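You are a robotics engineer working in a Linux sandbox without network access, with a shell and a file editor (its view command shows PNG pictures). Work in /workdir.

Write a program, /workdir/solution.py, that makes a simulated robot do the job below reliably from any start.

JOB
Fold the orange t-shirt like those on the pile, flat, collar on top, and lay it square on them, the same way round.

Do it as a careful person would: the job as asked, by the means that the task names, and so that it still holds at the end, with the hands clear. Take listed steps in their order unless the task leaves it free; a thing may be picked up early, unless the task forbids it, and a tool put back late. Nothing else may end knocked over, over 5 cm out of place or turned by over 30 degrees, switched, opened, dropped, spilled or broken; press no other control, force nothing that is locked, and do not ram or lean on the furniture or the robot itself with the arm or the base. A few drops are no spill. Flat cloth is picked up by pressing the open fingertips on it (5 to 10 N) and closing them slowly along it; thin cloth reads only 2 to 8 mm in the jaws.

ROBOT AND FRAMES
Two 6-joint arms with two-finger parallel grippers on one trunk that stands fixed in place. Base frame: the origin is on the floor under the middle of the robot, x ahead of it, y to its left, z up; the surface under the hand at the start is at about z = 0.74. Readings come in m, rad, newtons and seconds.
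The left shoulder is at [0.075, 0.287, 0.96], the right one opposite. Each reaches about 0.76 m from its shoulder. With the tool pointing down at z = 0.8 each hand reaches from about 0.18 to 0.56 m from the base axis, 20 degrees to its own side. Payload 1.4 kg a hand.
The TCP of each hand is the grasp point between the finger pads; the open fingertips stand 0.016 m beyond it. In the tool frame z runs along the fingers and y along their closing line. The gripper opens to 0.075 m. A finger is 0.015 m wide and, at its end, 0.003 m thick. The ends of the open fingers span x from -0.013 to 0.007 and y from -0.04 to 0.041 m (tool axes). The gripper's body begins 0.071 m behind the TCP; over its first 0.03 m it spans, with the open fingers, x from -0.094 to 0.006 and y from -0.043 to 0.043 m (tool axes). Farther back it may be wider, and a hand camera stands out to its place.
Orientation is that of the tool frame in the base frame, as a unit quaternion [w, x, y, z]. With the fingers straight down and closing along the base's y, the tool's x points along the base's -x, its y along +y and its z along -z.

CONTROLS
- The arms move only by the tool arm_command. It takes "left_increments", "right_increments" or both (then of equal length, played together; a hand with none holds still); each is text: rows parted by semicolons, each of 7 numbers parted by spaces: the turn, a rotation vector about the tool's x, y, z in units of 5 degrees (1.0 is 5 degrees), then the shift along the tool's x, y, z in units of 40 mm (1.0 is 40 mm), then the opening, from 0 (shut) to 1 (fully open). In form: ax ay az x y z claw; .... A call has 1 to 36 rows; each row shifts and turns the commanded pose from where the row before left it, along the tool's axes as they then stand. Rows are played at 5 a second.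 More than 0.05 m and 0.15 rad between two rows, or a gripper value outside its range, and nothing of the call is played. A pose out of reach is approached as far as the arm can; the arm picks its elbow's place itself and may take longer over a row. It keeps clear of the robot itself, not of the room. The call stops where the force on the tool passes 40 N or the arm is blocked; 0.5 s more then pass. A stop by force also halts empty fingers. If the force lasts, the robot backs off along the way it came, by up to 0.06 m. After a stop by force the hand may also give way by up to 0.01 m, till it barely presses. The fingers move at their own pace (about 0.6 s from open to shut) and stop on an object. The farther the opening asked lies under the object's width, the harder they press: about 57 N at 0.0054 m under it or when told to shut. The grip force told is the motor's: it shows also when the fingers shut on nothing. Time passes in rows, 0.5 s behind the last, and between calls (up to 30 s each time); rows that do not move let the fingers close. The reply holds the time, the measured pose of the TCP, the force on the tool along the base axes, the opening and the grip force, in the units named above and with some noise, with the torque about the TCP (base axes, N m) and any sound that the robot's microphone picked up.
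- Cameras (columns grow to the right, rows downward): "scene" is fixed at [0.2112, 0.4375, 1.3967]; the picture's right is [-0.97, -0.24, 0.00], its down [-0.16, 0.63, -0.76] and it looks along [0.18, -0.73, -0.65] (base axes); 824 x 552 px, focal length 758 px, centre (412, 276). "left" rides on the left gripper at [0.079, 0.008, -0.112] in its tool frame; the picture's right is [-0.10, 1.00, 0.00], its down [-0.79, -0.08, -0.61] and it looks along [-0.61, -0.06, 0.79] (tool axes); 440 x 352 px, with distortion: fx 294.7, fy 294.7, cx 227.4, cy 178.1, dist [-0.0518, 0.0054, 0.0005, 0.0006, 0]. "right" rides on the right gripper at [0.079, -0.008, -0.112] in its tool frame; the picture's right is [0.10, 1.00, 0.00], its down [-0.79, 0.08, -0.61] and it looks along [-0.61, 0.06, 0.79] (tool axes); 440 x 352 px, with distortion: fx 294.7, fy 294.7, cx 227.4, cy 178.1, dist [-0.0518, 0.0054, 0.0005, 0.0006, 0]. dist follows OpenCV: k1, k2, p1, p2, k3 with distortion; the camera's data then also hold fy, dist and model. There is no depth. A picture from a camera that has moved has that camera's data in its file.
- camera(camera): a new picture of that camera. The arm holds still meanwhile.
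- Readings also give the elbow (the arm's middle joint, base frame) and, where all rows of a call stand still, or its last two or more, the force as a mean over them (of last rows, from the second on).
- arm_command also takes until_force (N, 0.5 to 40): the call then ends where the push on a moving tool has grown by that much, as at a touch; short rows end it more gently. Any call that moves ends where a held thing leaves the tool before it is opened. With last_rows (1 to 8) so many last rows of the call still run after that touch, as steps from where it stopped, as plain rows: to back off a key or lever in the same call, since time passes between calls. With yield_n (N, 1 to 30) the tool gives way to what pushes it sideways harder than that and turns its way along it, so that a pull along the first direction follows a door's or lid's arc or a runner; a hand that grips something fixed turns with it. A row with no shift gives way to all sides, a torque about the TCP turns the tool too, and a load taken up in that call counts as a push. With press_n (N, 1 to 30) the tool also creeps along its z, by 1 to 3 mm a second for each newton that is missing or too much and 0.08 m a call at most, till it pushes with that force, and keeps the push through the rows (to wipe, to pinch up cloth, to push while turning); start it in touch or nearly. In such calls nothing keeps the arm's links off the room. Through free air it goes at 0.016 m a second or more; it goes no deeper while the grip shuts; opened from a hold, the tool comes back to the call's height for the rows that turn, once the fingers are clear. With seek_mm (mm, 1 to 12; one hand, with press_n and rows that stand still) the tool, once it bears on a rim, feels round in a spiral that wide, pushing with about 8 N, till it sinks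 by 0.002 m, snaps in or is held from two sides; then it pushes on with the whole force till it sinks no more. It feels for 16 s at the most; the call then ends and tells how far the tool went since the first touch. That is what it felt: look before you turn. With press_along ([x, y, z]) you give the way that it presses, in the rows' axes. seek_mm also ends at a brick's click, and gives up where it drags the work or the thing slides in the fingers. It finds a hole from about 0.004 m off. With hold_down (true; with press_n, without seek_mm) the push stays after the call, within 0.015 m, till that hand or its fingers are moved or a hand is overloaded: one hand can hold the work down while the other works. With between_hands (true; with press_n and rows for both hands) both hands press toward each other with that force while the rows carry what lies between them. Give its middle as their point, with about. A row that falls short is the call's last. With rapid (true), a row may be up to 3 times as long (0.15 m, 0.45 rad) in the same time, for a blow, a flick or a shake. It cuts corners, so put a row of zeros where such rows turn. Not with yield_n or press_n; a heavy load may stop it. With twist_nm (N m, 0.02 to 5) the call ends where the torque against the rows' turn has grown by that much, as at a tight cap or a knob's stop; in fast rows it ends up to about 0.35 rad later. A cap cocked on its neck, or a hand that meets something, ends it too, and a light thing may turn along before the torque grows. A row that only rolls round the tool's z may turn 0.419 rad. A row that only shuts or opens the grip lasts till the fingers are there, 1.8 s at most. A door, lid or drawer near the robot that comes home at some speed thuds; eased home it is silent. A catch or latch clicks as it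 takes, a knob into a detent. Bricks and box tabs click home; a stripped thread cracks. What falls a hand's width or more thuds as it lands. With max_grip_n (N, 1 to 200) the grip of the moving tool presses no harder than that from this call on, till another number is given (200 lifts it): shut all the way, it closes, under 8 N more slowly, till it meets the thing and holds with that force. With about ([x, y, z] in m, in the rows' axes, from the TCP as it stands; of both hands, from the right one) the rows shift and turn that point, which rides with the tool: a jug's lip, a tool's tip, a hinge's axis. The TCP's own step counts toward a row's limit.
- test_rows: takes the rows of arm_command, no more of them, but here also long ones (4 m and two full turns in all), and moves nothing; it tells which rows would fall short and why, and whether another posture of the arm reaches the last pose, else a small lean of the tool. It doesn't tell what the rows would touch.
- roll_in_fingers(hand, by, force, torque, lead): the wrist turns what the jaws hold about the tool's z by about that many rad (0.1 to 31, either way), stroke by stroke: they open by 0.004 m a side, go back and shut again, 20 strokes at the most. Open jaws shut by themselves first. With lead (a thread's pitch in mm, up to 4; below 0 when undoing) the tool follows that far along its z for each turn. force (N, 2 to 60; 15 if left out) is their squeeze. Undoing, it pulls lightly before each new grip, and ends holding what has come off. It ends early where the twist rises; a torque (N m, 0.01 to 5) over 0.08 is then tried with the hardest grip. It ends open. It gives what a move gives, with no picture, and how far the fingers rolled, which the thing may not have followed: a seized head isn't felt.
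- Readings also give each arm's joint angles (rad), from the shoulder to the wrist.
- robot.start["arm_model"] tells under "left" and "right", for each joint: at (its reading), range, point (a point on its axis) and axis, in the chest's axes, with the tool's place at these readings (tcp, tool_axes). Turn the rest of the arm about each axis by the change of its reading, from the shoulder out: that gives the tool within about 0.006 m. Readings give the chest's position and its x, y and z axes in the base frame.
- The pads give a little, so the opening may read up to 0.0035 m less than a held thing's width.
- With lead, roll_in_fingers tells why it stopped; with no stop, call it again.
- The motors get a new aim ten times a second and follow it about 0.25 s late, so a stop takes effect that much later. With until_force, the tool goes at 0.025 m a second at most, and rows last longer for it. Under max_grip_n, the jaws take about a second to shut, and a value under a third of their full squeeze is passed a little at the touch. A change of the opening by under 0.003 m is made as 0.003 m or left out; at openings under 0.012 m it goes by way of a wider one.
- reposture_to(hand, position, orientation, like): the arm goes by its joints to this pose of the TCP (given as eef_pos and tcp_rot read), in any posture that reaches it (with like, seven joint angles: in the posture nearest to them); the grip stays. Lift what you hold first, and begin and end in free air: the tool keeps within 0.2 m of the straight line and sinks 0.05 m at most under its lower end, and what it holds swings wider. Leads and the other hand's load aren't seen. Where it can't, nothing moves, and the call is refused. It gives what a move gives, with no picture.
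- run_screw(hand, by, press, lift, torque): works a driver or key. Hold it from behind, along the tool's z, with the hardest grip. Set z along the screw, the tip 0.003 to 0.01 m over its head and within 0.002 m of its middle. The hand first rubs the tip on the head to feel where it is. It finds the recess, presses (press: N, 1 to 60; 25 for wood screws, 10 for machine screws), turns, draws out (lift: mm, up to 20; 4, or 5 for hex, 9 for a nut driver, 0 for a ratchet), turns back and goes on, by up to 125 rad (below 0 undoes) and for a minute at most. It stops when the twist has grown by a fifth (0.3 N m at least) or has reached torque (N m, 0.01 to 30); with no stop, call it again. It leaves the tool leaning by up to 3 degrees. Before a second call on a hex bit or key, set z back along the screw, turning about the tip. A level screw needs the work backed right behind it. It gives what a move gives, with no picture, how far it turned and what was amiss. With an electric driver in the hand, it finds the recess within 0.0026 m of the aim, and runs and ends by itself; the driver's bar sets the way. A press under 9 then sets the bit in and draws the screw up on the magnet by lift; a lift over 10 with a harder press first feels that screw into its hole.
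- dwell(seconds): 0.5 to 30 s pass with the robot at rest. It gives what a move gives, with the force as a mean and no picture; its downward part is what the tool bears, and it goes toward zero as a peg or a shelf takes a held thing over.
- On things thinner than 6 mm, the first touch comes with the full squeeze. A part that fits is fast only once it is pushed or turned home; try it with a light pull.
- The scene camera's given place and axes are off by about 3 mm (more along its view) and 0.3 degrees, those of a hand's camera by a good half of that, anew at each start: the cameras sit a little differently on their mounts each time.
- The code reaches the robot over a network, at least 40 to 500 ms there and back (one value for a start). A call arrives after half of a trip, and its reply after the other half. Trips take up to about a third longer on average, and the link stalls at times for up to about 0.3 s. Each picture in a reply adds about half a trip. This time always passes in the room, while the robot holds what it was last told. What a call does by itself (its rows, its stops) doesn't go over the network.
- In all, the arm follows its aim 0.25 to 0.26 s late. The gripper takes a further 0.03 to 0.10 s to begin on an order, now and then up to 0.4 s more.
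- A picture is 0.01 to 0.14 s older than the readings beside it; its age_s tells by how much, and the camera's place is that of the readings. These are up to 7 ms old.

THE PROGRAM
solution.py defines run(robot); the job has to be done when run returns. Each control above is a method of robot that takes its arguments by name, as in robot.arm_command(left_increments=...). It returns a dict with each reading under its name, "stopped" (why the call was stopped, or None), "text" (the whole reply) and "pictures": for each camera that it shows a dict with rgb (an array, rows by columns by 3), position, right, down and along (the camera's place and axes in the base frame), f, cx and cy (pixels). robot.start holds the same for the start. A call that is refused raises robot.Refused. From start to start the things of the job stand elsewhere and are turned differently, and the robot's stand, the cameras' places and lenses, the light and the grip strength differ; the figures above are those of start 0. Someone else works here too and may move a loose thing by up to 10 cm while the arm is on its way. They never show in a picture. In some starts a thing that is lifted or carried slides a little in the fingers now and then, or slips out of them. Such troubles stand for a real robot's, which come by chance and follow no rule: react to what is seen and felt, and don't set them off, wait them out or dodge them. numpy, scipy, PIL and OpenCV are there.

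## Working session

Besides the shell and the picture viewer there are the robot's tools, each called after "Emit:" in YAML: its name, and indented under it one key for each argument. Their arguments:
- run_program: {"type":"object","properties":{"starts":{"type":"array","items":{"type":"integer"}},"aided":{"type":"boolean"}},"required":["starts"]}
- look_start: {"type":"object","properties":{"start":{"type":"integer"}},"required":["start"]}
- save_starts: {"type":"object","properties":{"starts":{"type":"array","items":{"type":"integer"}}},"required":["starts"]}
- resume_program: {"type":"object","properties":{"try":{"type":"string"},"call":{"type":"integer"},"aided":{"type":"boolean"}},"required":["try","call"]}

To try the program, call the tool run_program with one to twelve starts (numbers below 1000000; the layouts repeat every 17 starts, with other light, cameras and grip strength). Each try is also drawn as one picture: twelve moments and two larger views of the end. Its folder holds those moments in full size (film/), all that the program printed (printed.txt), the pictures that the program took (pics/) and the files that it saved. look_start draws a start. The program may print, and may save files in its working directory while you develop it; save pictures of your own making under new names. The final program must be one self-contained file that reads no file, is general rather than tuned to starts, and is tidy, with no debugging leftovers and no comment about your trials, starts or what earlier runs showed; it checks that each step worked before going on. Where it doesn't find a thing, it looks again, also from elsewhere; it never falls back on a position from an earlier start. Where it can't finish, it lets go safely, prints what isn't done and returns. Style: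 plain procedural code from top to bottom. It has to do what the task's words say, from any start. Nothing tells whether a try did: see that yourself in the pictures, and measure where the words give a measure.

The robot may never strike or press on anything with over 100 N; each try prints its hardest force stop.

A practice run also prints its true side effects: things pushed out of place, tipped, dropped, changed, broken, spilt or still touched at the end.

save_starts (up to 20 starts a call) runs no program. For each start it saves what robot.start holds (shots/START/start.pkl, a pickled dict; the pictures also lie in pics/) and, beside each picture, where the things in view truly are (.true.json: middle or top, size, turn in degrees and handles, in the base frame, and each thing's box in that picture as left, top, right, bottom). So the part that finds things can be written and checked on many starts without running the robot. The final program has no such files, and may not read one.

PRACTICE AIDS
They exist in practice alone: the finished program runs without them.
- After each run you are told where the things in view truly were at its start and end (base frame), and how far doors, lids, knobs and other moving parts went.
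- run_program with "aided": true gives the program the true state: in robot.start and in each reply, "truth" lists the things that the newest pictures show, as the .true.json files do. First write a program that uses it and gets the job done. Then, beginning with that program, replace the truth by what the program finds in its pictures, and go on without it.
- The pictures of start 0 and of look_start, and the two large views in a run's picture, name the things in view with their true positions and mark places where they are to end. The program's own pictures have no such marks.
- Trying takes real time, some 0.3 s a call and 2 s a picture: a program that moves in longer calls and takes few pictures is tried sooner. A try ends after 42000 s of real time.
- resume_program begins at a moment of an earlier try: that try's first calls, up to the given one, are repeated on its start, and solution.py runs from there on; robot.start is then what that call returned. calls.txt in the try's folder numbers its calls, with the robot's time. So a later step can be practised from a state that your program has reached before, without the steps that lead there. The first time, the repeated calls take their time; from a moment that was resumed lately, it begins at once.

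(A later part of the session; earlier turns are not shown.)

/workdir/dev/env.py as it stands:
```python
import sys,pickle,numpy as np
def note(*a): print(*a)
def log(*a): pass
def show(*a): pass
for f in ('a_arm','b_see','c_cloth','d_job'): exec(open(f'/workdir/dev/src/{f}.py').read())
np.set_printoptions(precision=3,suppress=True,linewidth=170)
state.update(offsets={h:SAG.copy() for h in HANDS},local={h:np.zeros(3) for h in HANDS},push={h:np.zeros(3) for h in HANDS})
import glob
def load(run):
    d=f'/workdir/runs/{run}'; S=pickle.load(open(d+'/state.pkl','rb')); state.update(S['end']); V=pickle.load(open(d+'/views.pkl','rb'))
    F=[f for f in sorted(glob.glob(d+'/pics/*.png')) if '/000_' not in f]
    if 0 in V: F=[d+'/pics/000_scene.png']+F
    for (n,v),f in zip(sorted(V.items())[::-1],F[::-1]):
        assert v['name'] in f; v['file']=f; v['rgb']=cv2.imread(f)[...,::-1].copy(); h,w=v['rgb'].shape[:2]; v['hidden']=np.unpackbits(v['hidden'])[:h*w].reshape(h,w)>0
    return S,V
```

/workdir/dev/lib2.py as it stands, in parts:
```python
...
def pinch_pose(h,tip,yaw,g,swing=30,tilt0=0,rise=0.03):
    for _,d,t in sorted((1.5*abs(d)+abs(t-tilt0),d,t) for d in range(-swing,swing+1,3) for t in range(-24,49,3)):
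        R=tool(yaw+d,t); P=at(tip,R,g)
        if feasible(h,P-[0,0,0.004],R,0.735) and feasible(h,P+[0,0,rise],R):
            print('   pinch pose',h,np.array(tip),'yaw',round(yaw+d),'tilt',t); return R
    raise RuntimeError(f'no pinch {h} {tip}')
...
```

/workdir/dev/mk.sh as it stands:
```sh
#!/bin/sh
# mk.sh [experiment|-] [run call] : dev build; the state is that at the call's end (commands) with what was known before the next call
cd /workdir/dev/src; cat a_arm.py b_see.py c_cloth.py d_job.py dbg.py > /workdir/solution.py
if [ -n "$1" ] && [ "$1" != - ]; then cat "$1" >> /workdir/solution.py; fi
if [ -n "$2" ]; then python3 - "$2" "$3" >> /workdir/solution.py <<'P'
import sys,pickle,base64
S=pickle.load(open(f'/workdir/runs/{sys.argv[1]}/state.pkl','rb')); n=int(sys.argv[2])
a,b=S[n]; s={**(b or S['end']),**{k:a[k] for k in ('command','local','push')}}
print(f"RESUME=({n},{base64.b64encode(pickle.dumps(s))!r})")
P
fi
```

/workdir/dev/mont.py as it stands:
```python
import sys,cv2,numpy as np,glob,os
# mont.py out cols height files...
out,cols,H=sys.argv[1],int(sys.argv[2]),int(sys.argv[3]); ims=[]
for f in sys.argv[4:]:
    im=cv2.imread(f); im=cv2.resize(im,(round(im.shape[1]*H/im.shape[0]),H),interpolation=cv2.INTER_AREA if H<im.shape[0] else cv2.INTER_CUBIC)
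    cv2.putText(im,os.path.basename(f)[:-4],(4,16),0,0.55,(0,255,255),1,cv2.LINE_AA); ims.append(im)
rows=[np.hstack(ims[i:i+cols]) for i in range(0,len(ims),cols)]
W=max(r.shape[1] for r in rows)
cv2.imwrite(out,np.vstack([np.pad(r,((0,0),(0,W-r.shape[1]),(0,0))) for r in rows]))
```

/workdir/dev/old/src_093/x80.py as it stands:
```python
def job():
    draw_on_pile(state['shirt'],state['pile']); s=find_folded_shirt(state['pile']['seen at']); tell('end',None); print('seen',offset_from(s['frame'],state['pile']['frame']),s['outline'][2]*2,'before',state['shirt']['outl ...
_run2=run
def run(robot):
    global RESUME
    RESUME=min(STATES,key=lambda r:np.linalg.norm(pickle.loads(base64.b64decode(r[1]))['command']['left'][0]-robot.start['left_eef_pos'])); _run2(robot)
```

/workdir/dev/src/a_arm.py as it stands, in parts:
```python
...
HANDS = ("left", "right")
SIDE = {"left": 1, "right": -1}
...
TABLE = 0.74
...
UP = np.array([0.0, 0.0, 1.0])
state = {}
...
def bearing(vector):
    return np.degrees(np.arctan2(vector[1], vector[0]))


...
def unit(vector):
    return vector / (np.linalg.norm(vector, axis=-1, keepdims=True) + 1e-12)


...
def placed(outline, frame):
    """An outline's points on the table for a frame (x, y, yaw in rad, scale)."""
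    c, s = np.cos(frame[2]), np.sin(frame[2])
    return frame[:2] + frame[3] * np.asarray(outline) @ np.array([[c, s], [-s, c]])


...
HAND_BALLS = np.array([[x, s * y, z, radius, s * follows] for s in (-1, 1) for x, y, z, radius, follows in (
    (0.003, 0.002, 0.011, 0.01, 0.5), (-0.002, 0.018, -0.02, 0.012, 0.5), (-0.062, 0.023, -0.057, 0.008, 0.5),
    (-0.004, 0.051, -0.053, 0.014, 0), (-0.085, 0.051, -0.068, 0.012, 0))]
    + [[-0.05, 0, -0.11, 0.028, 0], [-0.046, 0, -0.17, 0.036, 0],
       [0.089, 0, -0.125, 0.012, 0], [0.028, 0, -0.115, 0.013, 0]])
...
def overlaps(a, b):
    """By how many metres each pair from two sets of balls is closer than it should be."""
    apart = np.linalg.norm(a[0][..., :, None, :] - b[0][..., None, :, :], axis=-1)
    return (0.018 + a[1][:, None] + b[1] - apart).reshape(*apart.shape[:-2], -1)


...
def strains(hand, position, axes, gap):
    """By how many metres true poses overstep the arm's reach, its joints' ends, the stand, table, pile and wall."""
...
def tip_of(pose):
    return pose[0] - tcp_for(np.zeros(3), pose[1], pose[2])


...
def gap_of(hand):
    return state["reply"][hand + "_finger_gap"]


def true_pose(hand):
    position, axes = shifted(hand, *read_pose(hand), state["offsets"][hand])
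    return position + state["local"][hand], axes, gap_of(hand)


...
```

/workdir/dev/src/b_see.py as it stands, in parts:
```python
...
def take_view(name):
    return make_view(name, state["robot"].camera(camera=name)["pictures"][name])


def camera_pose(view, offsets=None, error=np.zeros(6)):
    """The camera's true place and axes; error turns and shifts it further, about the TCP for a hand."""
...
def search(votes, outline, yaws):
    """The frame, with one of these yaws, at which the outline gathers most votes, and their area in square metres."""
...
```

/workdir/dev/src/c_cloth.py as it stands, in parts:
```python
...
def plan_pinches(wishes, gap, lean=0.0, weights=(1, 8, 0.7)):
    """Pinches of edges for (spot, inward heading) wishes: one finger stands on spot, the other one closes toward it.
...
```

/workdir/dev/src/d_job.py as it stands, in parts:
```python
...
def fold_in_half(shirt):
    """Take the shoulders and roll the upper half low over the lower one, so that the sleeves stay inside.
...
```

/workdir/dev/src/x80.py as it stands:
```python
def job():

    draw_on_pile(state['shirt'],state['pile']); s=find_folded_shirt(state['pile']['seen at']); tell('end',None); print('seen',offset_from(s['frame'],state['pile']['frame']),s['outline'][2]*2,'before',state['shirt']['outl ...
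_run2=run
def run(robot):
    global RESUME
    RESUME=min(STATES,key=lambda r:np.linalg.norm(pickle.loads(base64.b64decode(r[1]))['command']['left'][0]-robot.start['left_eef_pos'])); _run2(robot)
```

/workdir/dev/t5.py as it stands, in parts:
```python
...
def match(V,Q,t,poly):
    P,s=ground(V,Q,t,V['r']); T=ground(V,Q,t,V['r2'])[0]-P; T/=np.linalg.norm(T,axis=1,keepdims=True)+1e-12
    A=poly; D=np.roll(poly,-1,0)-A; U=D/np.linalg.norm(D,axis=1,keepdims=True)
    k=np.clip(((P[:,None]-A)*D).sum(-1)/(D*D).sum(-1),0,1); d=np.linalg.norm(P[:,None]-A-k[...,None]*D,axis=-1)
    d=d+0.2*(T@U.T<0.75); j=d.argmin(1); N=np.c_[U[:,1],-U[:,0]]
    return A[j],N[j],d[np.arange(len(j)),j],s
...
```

View /workdir/runs/125_start212/film.png

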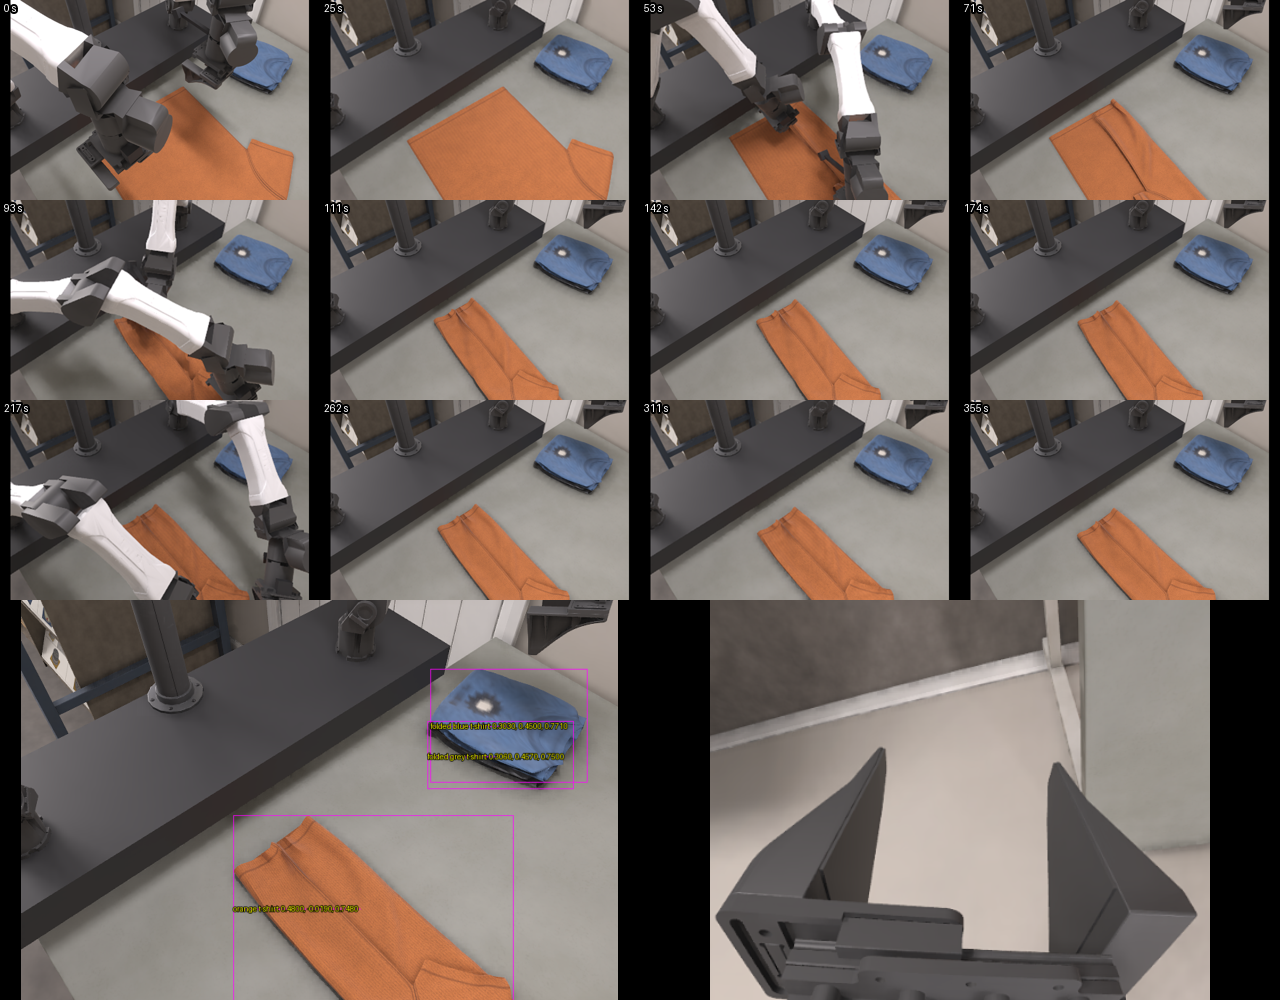

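```bash
cd /workdir/dev && cat > t75.py <<'E'
from env import *
import re
R=[]
for d in [k for a in sys.argv[1:] for k in sorted(glob.glob('/workdir/runs/'+a))]:
    try: L=open(d+'/log.txt').read().split('\n')
    except Exception: continue
    for i,l in enumerate(L):
        if 'pinch<fold_in_half' in l and 'n=9' in l:
            h='left' if ' l tip' in l else 'right'; g=lambda n,l=l:np.array(re.search(n+r'=\[(.*?)\]',l)[1].split(),float)
            p=[x for x in L[:i] if 'pinch '+h in x][-1]; t=[x for x in L[:i] if 'touch '+h in x][-1].split(); xy=np.array(re.search(r'\[(.*?)\]',p)[1].split(),float)
            n=int(d.split('start')[1]); R.append([int(d.split('/')[-1][:3]),n,n%17,h=='left',*xy*1e3,float(p.split()[-1]),float(t[2]),float(t[3])*1e3,*g('err'),*g('F'),float(re.search(r'gap=(\S+)',l)[1])*1e4])
R=np.array(R); R=R[np.argsort(R[:,6])]; print(len(R),np.percentile(R[:,6],[10,25,50,75]))
print(' run    n  lay left    x    y tilt  tch  dep   ex   ey   ez   Fx   Fy   Fz  gap')
for r in R:
    if r[6]<=-44 or r[-1]<15: print(*[f'{k:4.0f}' for k in r])
E
python3 t75.py '07[5-9]*' '08*' '090*' '112*' '125*'; python3 - <<'E'
import pickle,numpy as np
for r in ('125_start212','112_start195','125_start211'): print(np.degrees(pickle.load(open(f'/workdir/runs/{r}/state.pkl','rb'))['end']['offsets']['left']).round(1))
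E
python3 mont.py /tmp/m.png 3 400 $(python3 - <<'E'
import glob
d='/workdir/runs/125_start212'; L=[l for l in open(d+'/log.txt') if ' camera ' in l]; P=[f for f in sorted(glob.glob(d+'/pics/*.png')) if '/000_' not in f]
k=[i for i,l in enumerate(L) if 'settle<fold_in_half' in l]; print(P[k[0]-3],P[k[0]],P[k[2]])
E
)
```

```text
136 [-47. -45. -41. -37.]
 run    n  lay left    x    y tilt  tch  dep   ex   ey   ez   Fx   Fy   Fz  gap
  86  108    6    1  649   46  -52    2    4    8   -5   15    4    0    2   20
 125  212    8    1  642   15  -51   -4    9   15   -4   15    2    0    3    0
 125  212    8    1  632   17  -50   -2    9   13   -4   13    5   -0    3    0
 125  212    8    1  667   40  -50   -4    9   17    6   11    6    2    3    0
 125  200   13    1  674   42  -49    3    4   13   -1   11    4   -0    2   30
 125  212    8    1  651   18  -49   -4    9   13   -3   12    4   -1    4    0
 125  212    8    1  661   30  -49   -3    9   13   -2   11    4   -1    3    0
  76   55    4    0  673  -53  -48    2    4   12    3   11    3   -0    3   27
  76   72    4    0  675  -58  -48    1    4   14    4   12    4    1    4   32
 112  185   15    1  670   45  -48    5    4    9   -3    9    6   -0    2   30
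  90  139    3    1  674   63  -47    0    4   13   -3   10    5   -0    3   32
 112  191    4    0  671  -45  -47    1    4   14    4   11    5   -0    3   36
 112  183   13    1  671   55  -47   -1    9   15   -4   12    4   -0    3   29
 125  212    8    1  668   46  -47   -4    9   19    4   14    4    2    5    0
  90  140    4    1  675   64  -47    0    4   14   -4   14    5    1    5   29
  89  132   13    1  669   62  -46    0    4   16   -4   14    5    0    3   30
  90  146   10    1  669   59  -46    0    4   12   -3   10    4   -0    2   29
  89  129   10    1  668   59  -46   -1    9   14   -6   14    5    1    5   30
  90  140    4    0  673  -66  -46    1    4   13    4   12    4   -0    4   30
  90  143    7    0  631  -57  -46    0    4   16    4   13    2   -1    3   30
 125  197   10    1  667   60  -46    0    4   14   -3   13    5    0    3   37
  90  149   13    0  670  -60  -46    0    4   12    3   10    5    1    4   35
  76   71    3    1  671   65  -46    1    4   12   -4   10    5   -0    3   31
  76   54    3    1  670   66  -46    2    4   14   -4   14    4   -0    4   32
  76   75    7    0  636  -46  -46    1    4   14    4   10    5   -0    3   28
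  89  134   15    0  667  -62  -45    4    4   10    5    9    6    0    3   35
 112  183   13    0  670  -71  -45    1    4   17    4   12    5    0    4   29
 112  194    7    0  638  -61  -45    0    4   15    4   12    4    1    4   34
  76   72    4    1  671   78  -45    1    4   12   -3   11    4    0    4   29
  90  139    3    0  671  -74  -45   -2    9   14    3   10    5   -0    4   30
 112  195    8    1  637   36  -45    3    4   14   -4   13    5    1    3   28
 125  202   15    1  664   58  -45    3    4   14   -5   14    4    0    5   32
 112  191    4    1  671   82  -45    0    4   13   -2   11    5   -0    3   29
  90  149   13    1  667   55  -45    1    4   12   -1   10    6   -1    4   27
  76   54    3    0  670  -71  -45    0    4   14    3   12    5   -2    4   30
  76   55    4    1  672   76  -45   -1    9   15   -2   12    2    1    4   30
 125  212    8    1  669   55  -45   -5    9   13    1   13    1    3    8    0
  89  132   13    0  668  -67  -45   -1    9   15    5   14    5   -0    5   35
  76   71    3    0  669  -73  -44   -2    9   15    4   12    5   -0    4   40
  76   66   15    1  663   65  -44   -2    9   16   -5   15    5    1    6   32
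 125  200   13    0  671  -77  -44   -1    9   16    4   13    5   -1    4   27
 112  185   15    0  667  -71  -44    4    4   10    7    9    4    1    3   38
 125  211    7    0  631  -61  -44    1    4   14    4   12    4    0    4   30
 112  181   11    1  658   54  -44    1    4   13   -3   11    4    1    4   31
  89  134   15    1  667   71  -44   -2    9   15   -4   12    6   -0    4   30
  90  142    6    1  662   56  -44    1    4   12   -2   10    1    2    4   25
  90  147   11    1  661   57  -44    2    4   12   -3   10    5   -2    4   31
 125  212    8    0  667  -73  -43    2    4   15    2    7    4    1    3    0
 125  212    8    0  663  -81  -42    2    4   17    2    8    4   -1    4    0
[ 0.1  0.6  0.1  0.8  0.3 -3.8]
[ 0.3  0.4 -0.4  1.  -0.  -4. ]
[ 0.1  0.7  0.2  2.   0.  -1. ]
```

View /tmp/m.png

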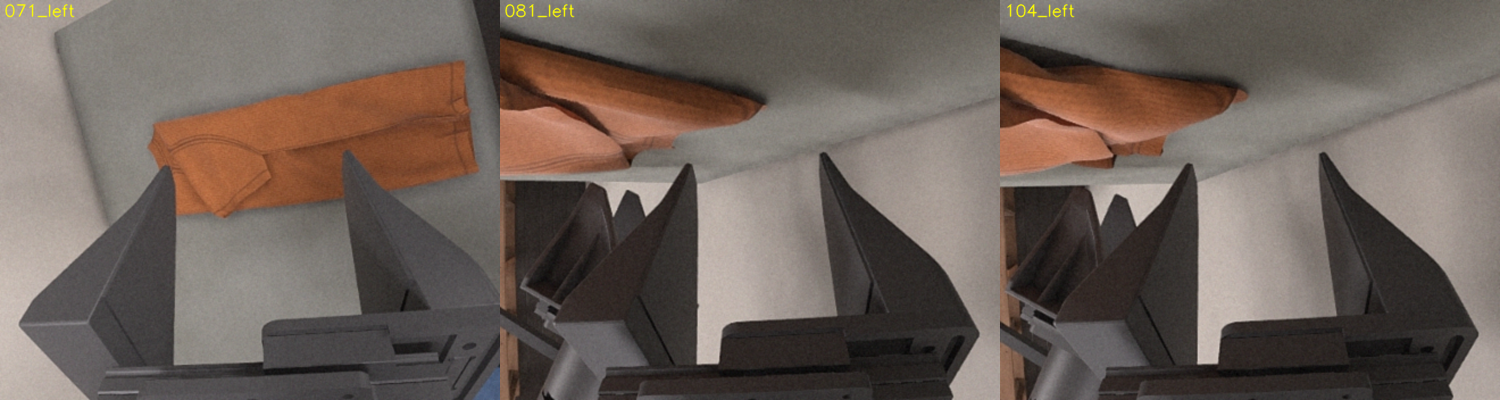

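```bash
cd /workdir/dev && cat > t76.py <<'E'
from env import *
import env,re
def tilts(shirt,w=(2,8,0.5)):
    frame, yaw = shirt["frame"], np.degrees(shirt["frame"][2])
    held = {hand: shirt["outline"][corner] - [0.018, 0.032 * SIDE[hand]] for hand, corner in zip(HANDS, (2, -3))}
    wishes = {hand: (placed(held[hand], frame), yaw + 180 + 45 * SIDE[hand]) for hand in HANDS}
    try: G=plan_pinches(wishes,0.055,0,w)
    except Trouble as t: return 'fail'
    P={h:pinch_pose(G[h],TABLE-.005,0) for h in HANDS}; F={h:strains(h,*P[h]) for h in HANDS}; o=overlaps(F['left'][1],F['right'][1])
    return [(round(np.degrees(np.arcsin(G[h]['axes'][2,0]))),round((bearing(G[h]['across'])-wishes[h][1]+180)%360-180),int(F[h][0].argmax()),round(F[h][0].max()*1e3)) for h in HANDS],divmod(int(o.argmax()),22),round(o.max()*1e3),[round(np.degrees(np.arcsin(plan_pinches({h:wishes[h]},0.055,0,w)[h]['axes'][2,0]))) for h in HANDS]
if __name__=='__main__':
  for run in sys.argv[1:]:
    d='/workdir/runs/'+run; S=pickle.load(open(d+'/state.pkl','rb')); n=int(re.match(r'\[(\d+)',[l for l in open(d+'/log.txt') if 'fold_in_half' in l][0])[1]); state.update(S[n][0]); state['repeats']=0
    print(run,state['shirt']['frame']); 
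    for r in (0.012,0.02,0.026):
        HAND_BALLS[12,3]=r; print('  ',r,*tilts(state['shirt']))
E
python3 t76.py 125_start212 086_start108 125_start200 112_start185 112_start191 125_start211 125_start204
```

```text
125_start212 [ 0.179  0.026 -0.143  0.996]
   0.012 [(-50, -1, 38, -21), (-28, -2, 1, -14)] (4, 9) 0 [-42, -28]
   0.02 [(-50, -1, 38, -13), (-28, -2, 1, -14)] (4, 9) 0 [-42, -28]
   0.026 [(-50, -1, 38, -7), (-28, -2, 1, -14)] (4, 9) 0 [-42, -28]
086_start108 [ 0.204 -0.006  0.009  0.987]
   0.012 [(-52, -1, 38, -10), (-41, -1, 1, -17)] (4, 9) 0 [-41, -41]
   0.02 [(-52, -2, 38, -2), (-41, 0, 1, -17)] (4, 9) 0 [-41, -41]
   0.026 [(-50, -3, 38, -1), (-42, 0, 1, -18)] (4, 9) 1 [-41, -41]
125_start200 [ 0.225 -0.004 -0.029  0.997]
   0.012 [(-49, 1, 1, -16), (-44, -1, 1, -16)] (4, 9) -8 [-49, -44]
   0.02 [(-49, 1, 38, -10), (-44, -1, 1, -16)] (4, 9) -8 [-49, -44]
   0.026 [(-49, 1, 38, -4), (-44, -1, 1, -16)] (4, 9) -8 [-49, -44]
112_start185 [ 0.219 -0.    -0.021  0.996]
   0.012 [(-48, 1, 1, -16), (-44, -1, 1, -16)] (4, 9) -2 [-47, -44]
   0.02 [(-48, 1, 38, -16), (-44, -1, 1, -16)] (4, 9) -2 [-47, -44]
   0.026 [(-48, 1, 38, -10), (-44, -1, 1, -16)] (4, 9) -2 [-47, -44]
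112_start191 [ 0.221  0.018 -0.004  0.997]
   0.012 [(-45, 1, 1, -17), (-47, -1, 1, -15)] (4, 9) -14 [-45, -47]
   0.02 [(-45, 1, 1, -17), (-47, -1, 1, -15)] (4, 9) -14 [-45, -47]
   0.026 [(-45, 1, 1, -17), (-47, -1, 38, -14)] (4, 9) -14 [-45, -47]
125_start211 [ 0.179 -0.024  0.067  0.997]
   0.012 [(-32, 0, 1, -16), (-44, 1, 28, -24)] (4, 9) 0 [-32, -37]
   0.02 [(-32, 0, 1, -16), (-44, 1, 28, -24)] (4, 9) 0 [-32, -37]
   0.026 [(-32, 0, 1, -16), (-44, 1, 38, -22)] (4, 9) 0 [-32, -37]
125_start204 [ 0.194 -0.001 -0.022  0.999]
   0.012 [(-40, 1, 1, -17), (-37, -1, 28, -17)] (4, 9) -4 [-40, -37]
   0.02 [(-40, 1, 1, -17), (-37, -1, 28, -17)] (4, 9) -4 [-40, -37]
   0.026 [(-40, 1, 1, -17), (-37, -1, 28, -17)] (4, 9) -4 [-40, -37]
```

```bash
cd /workdir/dev && cat > src/x82.py <<'E'
_move=move
def move(paths,step=0.04):
    if len(paths.get('left',()))==9 and len(paths)==2:
        for a,b in ((0,2),(2,5),(5,9)):
            _move({h:p[a:b] for h,p in paths.items()},step); v=take_view('left'); p=true_pose('left')
            print('tip',tip_of(p),'lean',np.degrees(p[1][2,1]).round(1),'tilt',np.degrees(np.arcsin(p[1][2,0])).round(1),'cam',camera_pose(v)[0],state['reply']['left_ft_force'],state['reply']['left_torque'],gap_of('left'))
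        take_view('right'); 1/0
    _move(paths,step)
def job(): fold_in_half(state['shirt'])
E
./mk.sh x82.py 125_start212 60; grep "^\[60\]" ../runs/125_start212/log.txt
```

```text
[60] show<fold camera {'camera': 'scene'} w=1067
```

Emit:
resume_program:
  try: "125_start212"
  call: 60
  aided: true

```text
start 212: the program ran to its end; ended at 123 s after 13 calls; force stops 0; side effects: work tee is still touched; picture: runs/126_start212/film.png
truly, at the start (base frame, m): orange t-shirt middle [0.452, -0.016, 0.742], its own corners (two of the hem, then the upper outer ends) [[0.175, -0.171, 0.742], [0.212, 0.192, 0.742], [0.606, 0.244, 0.742], [0.55, -0.302, 0.742]], the middle of its top edge [0.675, -0.039, 0.742], 100% lying open; folded blue t-shirt middle [0.303, 0.45, 0.771], turned -76.0 degrees; folded grey t-shirt middle [0.306, 0.457, 0.75], turned -77.0 degrees
truly, at the end (base frame, m): orange t-shirt middle [0.445, -0.028, 0.748], its own corners (two of the hem, then the upper outer ends) [[0.192, -0.004, 0.763], [0.196, -0.011, 0.748], [0.53, -0.094, 0.751], [0.58, 0.034, 0.766]], the middle of its top edge [0.664, -0.042, 0.742], 42% lying open
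tip [0.653 0.028 0.742] lean 0.6 tilt -53.2 cam [0.564 0.151 0.758] [3.4, 0.6, 3.8] [-0.09, 0.17, -0.05] 0.047
tip [0.643 0.024 0.743] lean 1.7 tilt -53.5 cam [0.554 0.147 0.758] [4.1, -0.8, 3.7] [-0.09, 0.07, -0.02] 0.0236
tip [0.634 0.017 0.743] lean 2.2 tilt -53.5 cam [0.545 0.141 0.758] [3.6, 0.2, 3.3] [-0.04, 0.01, -0.01] 0.0
[73] EXC ZeroDivisionError('division by zero') ['job:1300', 'fold_in_half:942', 'pinch:711', 'move:1298']
```

```bash
cd /workdir/dev; python3 mont.py /tmp/m.png 4 320 $(ls ../runs/126_start212/pics/*.png | tail -4)
```

```text
(no output)
```

View /tmp/m.png

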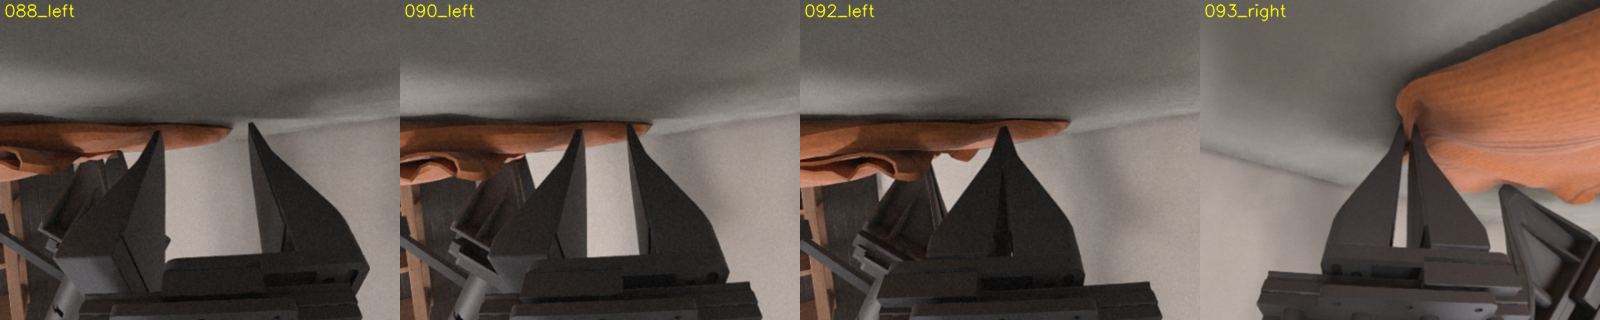

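```bash
cd /workdir/dev && cat > t77.py <<'E'
from env import *
R=[]
for d in [k for a in sys.argv[1:] for k in sorted(glob.glob('/workdir/runs/'+a))]:
    try: L=pickle.load(open(d+'/log.pkl','rb')); S=pickle.load(open(d+'/state.pkl','rb'))
    except Exception: continue
    for i,(n,tag,r,c) in enumerate(L[:-1]):
        if tag.startswith('pinch<fold_in_half') and not L[i+1][1].startswith('pinch<'):
            state.update(S[n][0]); state['reply']=r
            for h in HANDS:
                state['local'][h]=np.zeros(3); p=true_pose(h); t=tip_of(p); cam=p[0]+p[1]@[0.079,0.008*SIDE[h],-0.112]; ax=unit(np.cross(cam-t,UP))
                R.append([int(d.split('/')[-1][:3]),int(d.split('start')[1]),h=='left',np.degrees(np.arcsin(c[h][1][2,0])),np.degrees(np.arcsin(p[1][2,0])),np.degrees(p[1][2,1])*SIDE[h],t[2]*1e3-740,cam[2]*1e3-740,100*ax@r[h+'_torque'],r[h+'_ft_force'][2],r[h+'_finger_gap']*1e4])
R=np.array(R); R=R[np.argsort(R[:,7])]
print('  run     n  left   cmd  tilt  lean  tipz  camz  torq    Fz   gap')
for r in R[:26]: print(*[f'{k:5.1f}' for k in r])
print(R[26:,8].mean(),R[26:,8].std())
E
python3 t77.py '07[5-9]*' '08*' '090*' '112*' '125*'
```

```text
  run     n  left   cmd  tilt  lean  tipz  camz  torq    Fz   gap
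125.0 212.0   1.0 -51.5 -53.9   4.3  -1.8  15.5 -10.0   3.3   0.0
 86.0 108.0   1.0 -53.8 -55.7   2.3   2.9  15.7  -2.3   2.2  20.0
125.0 212.0   1.0 -51.1 -53.2   2.1  -0.8  18.4  -6.8   3.4   0.0
125.0 212.0   1.0 -51.1 -52.2   1.4  -2.8  19.0   0.5   2.7   0.0
125.0 212.0   1.0 -50.3 -52.1   0.1  -1.5  20.4  -1.4   3.9   0.0
125.0 212.0   1.0 -50.1 -51.7   2.0  -2.0  21.1  -0.6   3.2   0.0
125.0 212.0   1.0 -48.6 -50.5   3.2  -3.4  22.6  -4.8   5.3   0.0
 90.0 140.0   1.0 -48.2 -51.4   2.4   1.6  25.5  -3.2   4.7  29.0
 76.0  72.0   0.0 -50.1 -51.7   2.4   2.4  25.5  -3.9   4.5  32.0
125.0 200.0   1.0 -49.6 -51.9   1.7   3.3  25.7  -3.6   2.3  30.0
112.0 183.0   1.0 -47.6 -50.3   2.0  -0.2  26.6  -7.9   3.1  29.0
 90.0 139.0   1.0 -47.4 -50.7   1.8   1.1  26.8  -3.7   2.6  32.0
 89.0 129.0   1.0 -45.3 -49.9   2.1  -0.9  26.8  -1.0   5.1  30.0
112.0 191.0   0.0 -49.7 -50.6   2.2   1.4  27.3  -0.8   3.4  36.0
 76.0  55.0   0.0 -49.9 -50.6   2.1   2.1  28.0   2.2   2.9  27.0
125.0 212.0   1.0 -46.3 -47.7   3.0  -4.1  28.9   4.0   8.5   0.0
 90.0 149.0   0.0 -46.5 -49.4   2.1   0.2  29.0  -0.1   3.6  35.0
 90.0 143.0   0.0 -47.1 -49.5   2.6   0.7  29.4  -5.2   3.4  30.0
 89.0 132.0   1.0 -46.0 -49.5   2.4   1.0  29.7  -4.3   3.3  30.0
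125.0 197.0   1.0 -44.4 -49.1   2.1   0.2  29.9  -1.6   2.8  37.0
 76.0  75.0   0.0 -47.4 -49.4   2.3   1.1  30.0  -3.0   2.8  28.0
 90.0 146.0   1.0 -45.2 -49.1   1.8   0.5  30.0   0.6   2.4  29.0
112.0 185.0   1.0 -50.4 -50.4   1.3   3.8  30.2  -1.0   2.2  30.0
 76.0  71.0   1.0 -45.6 -48.8   1.8   0.2  30.5  -3.1   2.7  31.0
 90.0 140.0   0.0 -48.4 -49.3   2.1   1.4  30.7  -2.9   4.2  30.0
 89.0 132.0   0.0 -45.1 -48.6   2.0  -0.2  30.8 -10.8   4.8  35.0
-2.2014950508989832 2.9643309141852154
```

```bash
cd /workdir/dev && ls && ls src && wc -l src/[a-d]_*.py && cat final.sh mk.sh mkv.sh
```

```text
camerr.py
crop.py
e1.py
e2.py
e3.py
ed.py
env.py
fake.py
fin.py
fin2.py
final.sh
fins.py
gm_left.npy
gm_right.npy
kin.py
lb.py
lg.sh
lib.py
lib0.py
lib1.py
lib2.py
log.pkl
mk.sh
mkr.py
mkv.sh
mont.py
old
ov.py
replay.py
res
side.py
src
state.pkl
t.py
t10.py
t11.py
t12.py
t13.py
t14.py
t15.py
t16.py
t17.py
t18.py
t19.py
t2.py
t20.py
t21.py
t22.py
t23.py
t24.py
t25.py
t26.py
t27.py
t28.py
t29.py
t3.py
t30.py
t31.py
t32.py
t33.py
t34.py
t35.py
t36.py
t4.py
t40.py
t41.py
t42.py
t43.py
t44.py
t45.py
t46.py
t47.py
t48.py
t49.py
t5.py
t50.py
t51.py
t52.py
t53.py
t54.py
t55.py
t56.py
t57.py
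t58.py
t59.py
t6.py
t60.py
t61.py
t62.py
t63.py
t64.py
t65.py
t66.py
t67.py
t68.py
t7.py
t70.py
t71.py
t72.py
t73.py
t74.py
t75.py
t76.py
t77.py
t8.py
t9.py
var.sh
vis0.py
vo.sh
vp.sh
a_arm.py
b_see.py
c_cloth.py
d_job.py
dbg.py
x50.py
x51.py
x52.py
x53.py
x60.py
x61.py
x62.py
x63.py
x64.py
x70.py
x71.py
x72.py
x73.py
x74.py
x75.py
x76.py
x77.py
x78.py
x79.py
x80.py
x82.py
  328 src/a_arm.py
  300 src/b_see.py
  114 src/c_cloth.py
  470 src/d_job.py
 1212 total
#!/bin/sh
cd /workdir/dev/src; cat a_arm.py b_see.py c_cloth.py d_job.py | grep -v '#D$' > /workdir/solution.py
#!/bin/sh
# mk.sh [experiment|-] [run call] : dev build; the state is that at the call's end (commands) with what was known before the next call
cd /workdir/dev/src; cat a_arm.py b_see.py c_cloth.py d_job.py dbg.py > /workdir/solution.py
if [ -n "$1" ] && [ "$1" != - ]; then cat "$1" >> /workdir/solution.py; fi
if [ -n "$2" ]; then python3 - "$2" "$3" >> /workdir/solution.py <<'P'
import sys,pickle,base64
S=pickle.load(open(f'/workdir/runs/{sys.argv[1]}/state.pkl','rb')); n=int(sys.argv[2])
a,b=S[n]; s={**(b or S['end']),**{k:a[k] for k in ('command','local','push')}}
print(f"RESUME=({n},{base64.b64encode(pickle.dumps(s))!r})")
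P
fi
#!/bin/sh
# mkv.sh 'old' 'new' ... : dev build with all resume states and substitutions
cd /workdir/dev; ./mk.sh x80.py; echo "STATES=[]" >> ../solution.py
for f in res/*.py; do cat $f >> ../solution.py; echo "STATES.append(RESUME)" >> ../solution.py; done
python3 - "$@" <<'P'
import sys
s=open('/workdir/solution.py').read(); a=sys.argv[1:]
for o,n in zip(a[::2],a[1::2]):
    assert s.count(o)==1,o
    s=s.replace(o,n)
open('/workdir/solution.py','w').write(s); compile(s,'s','exec')
P
```

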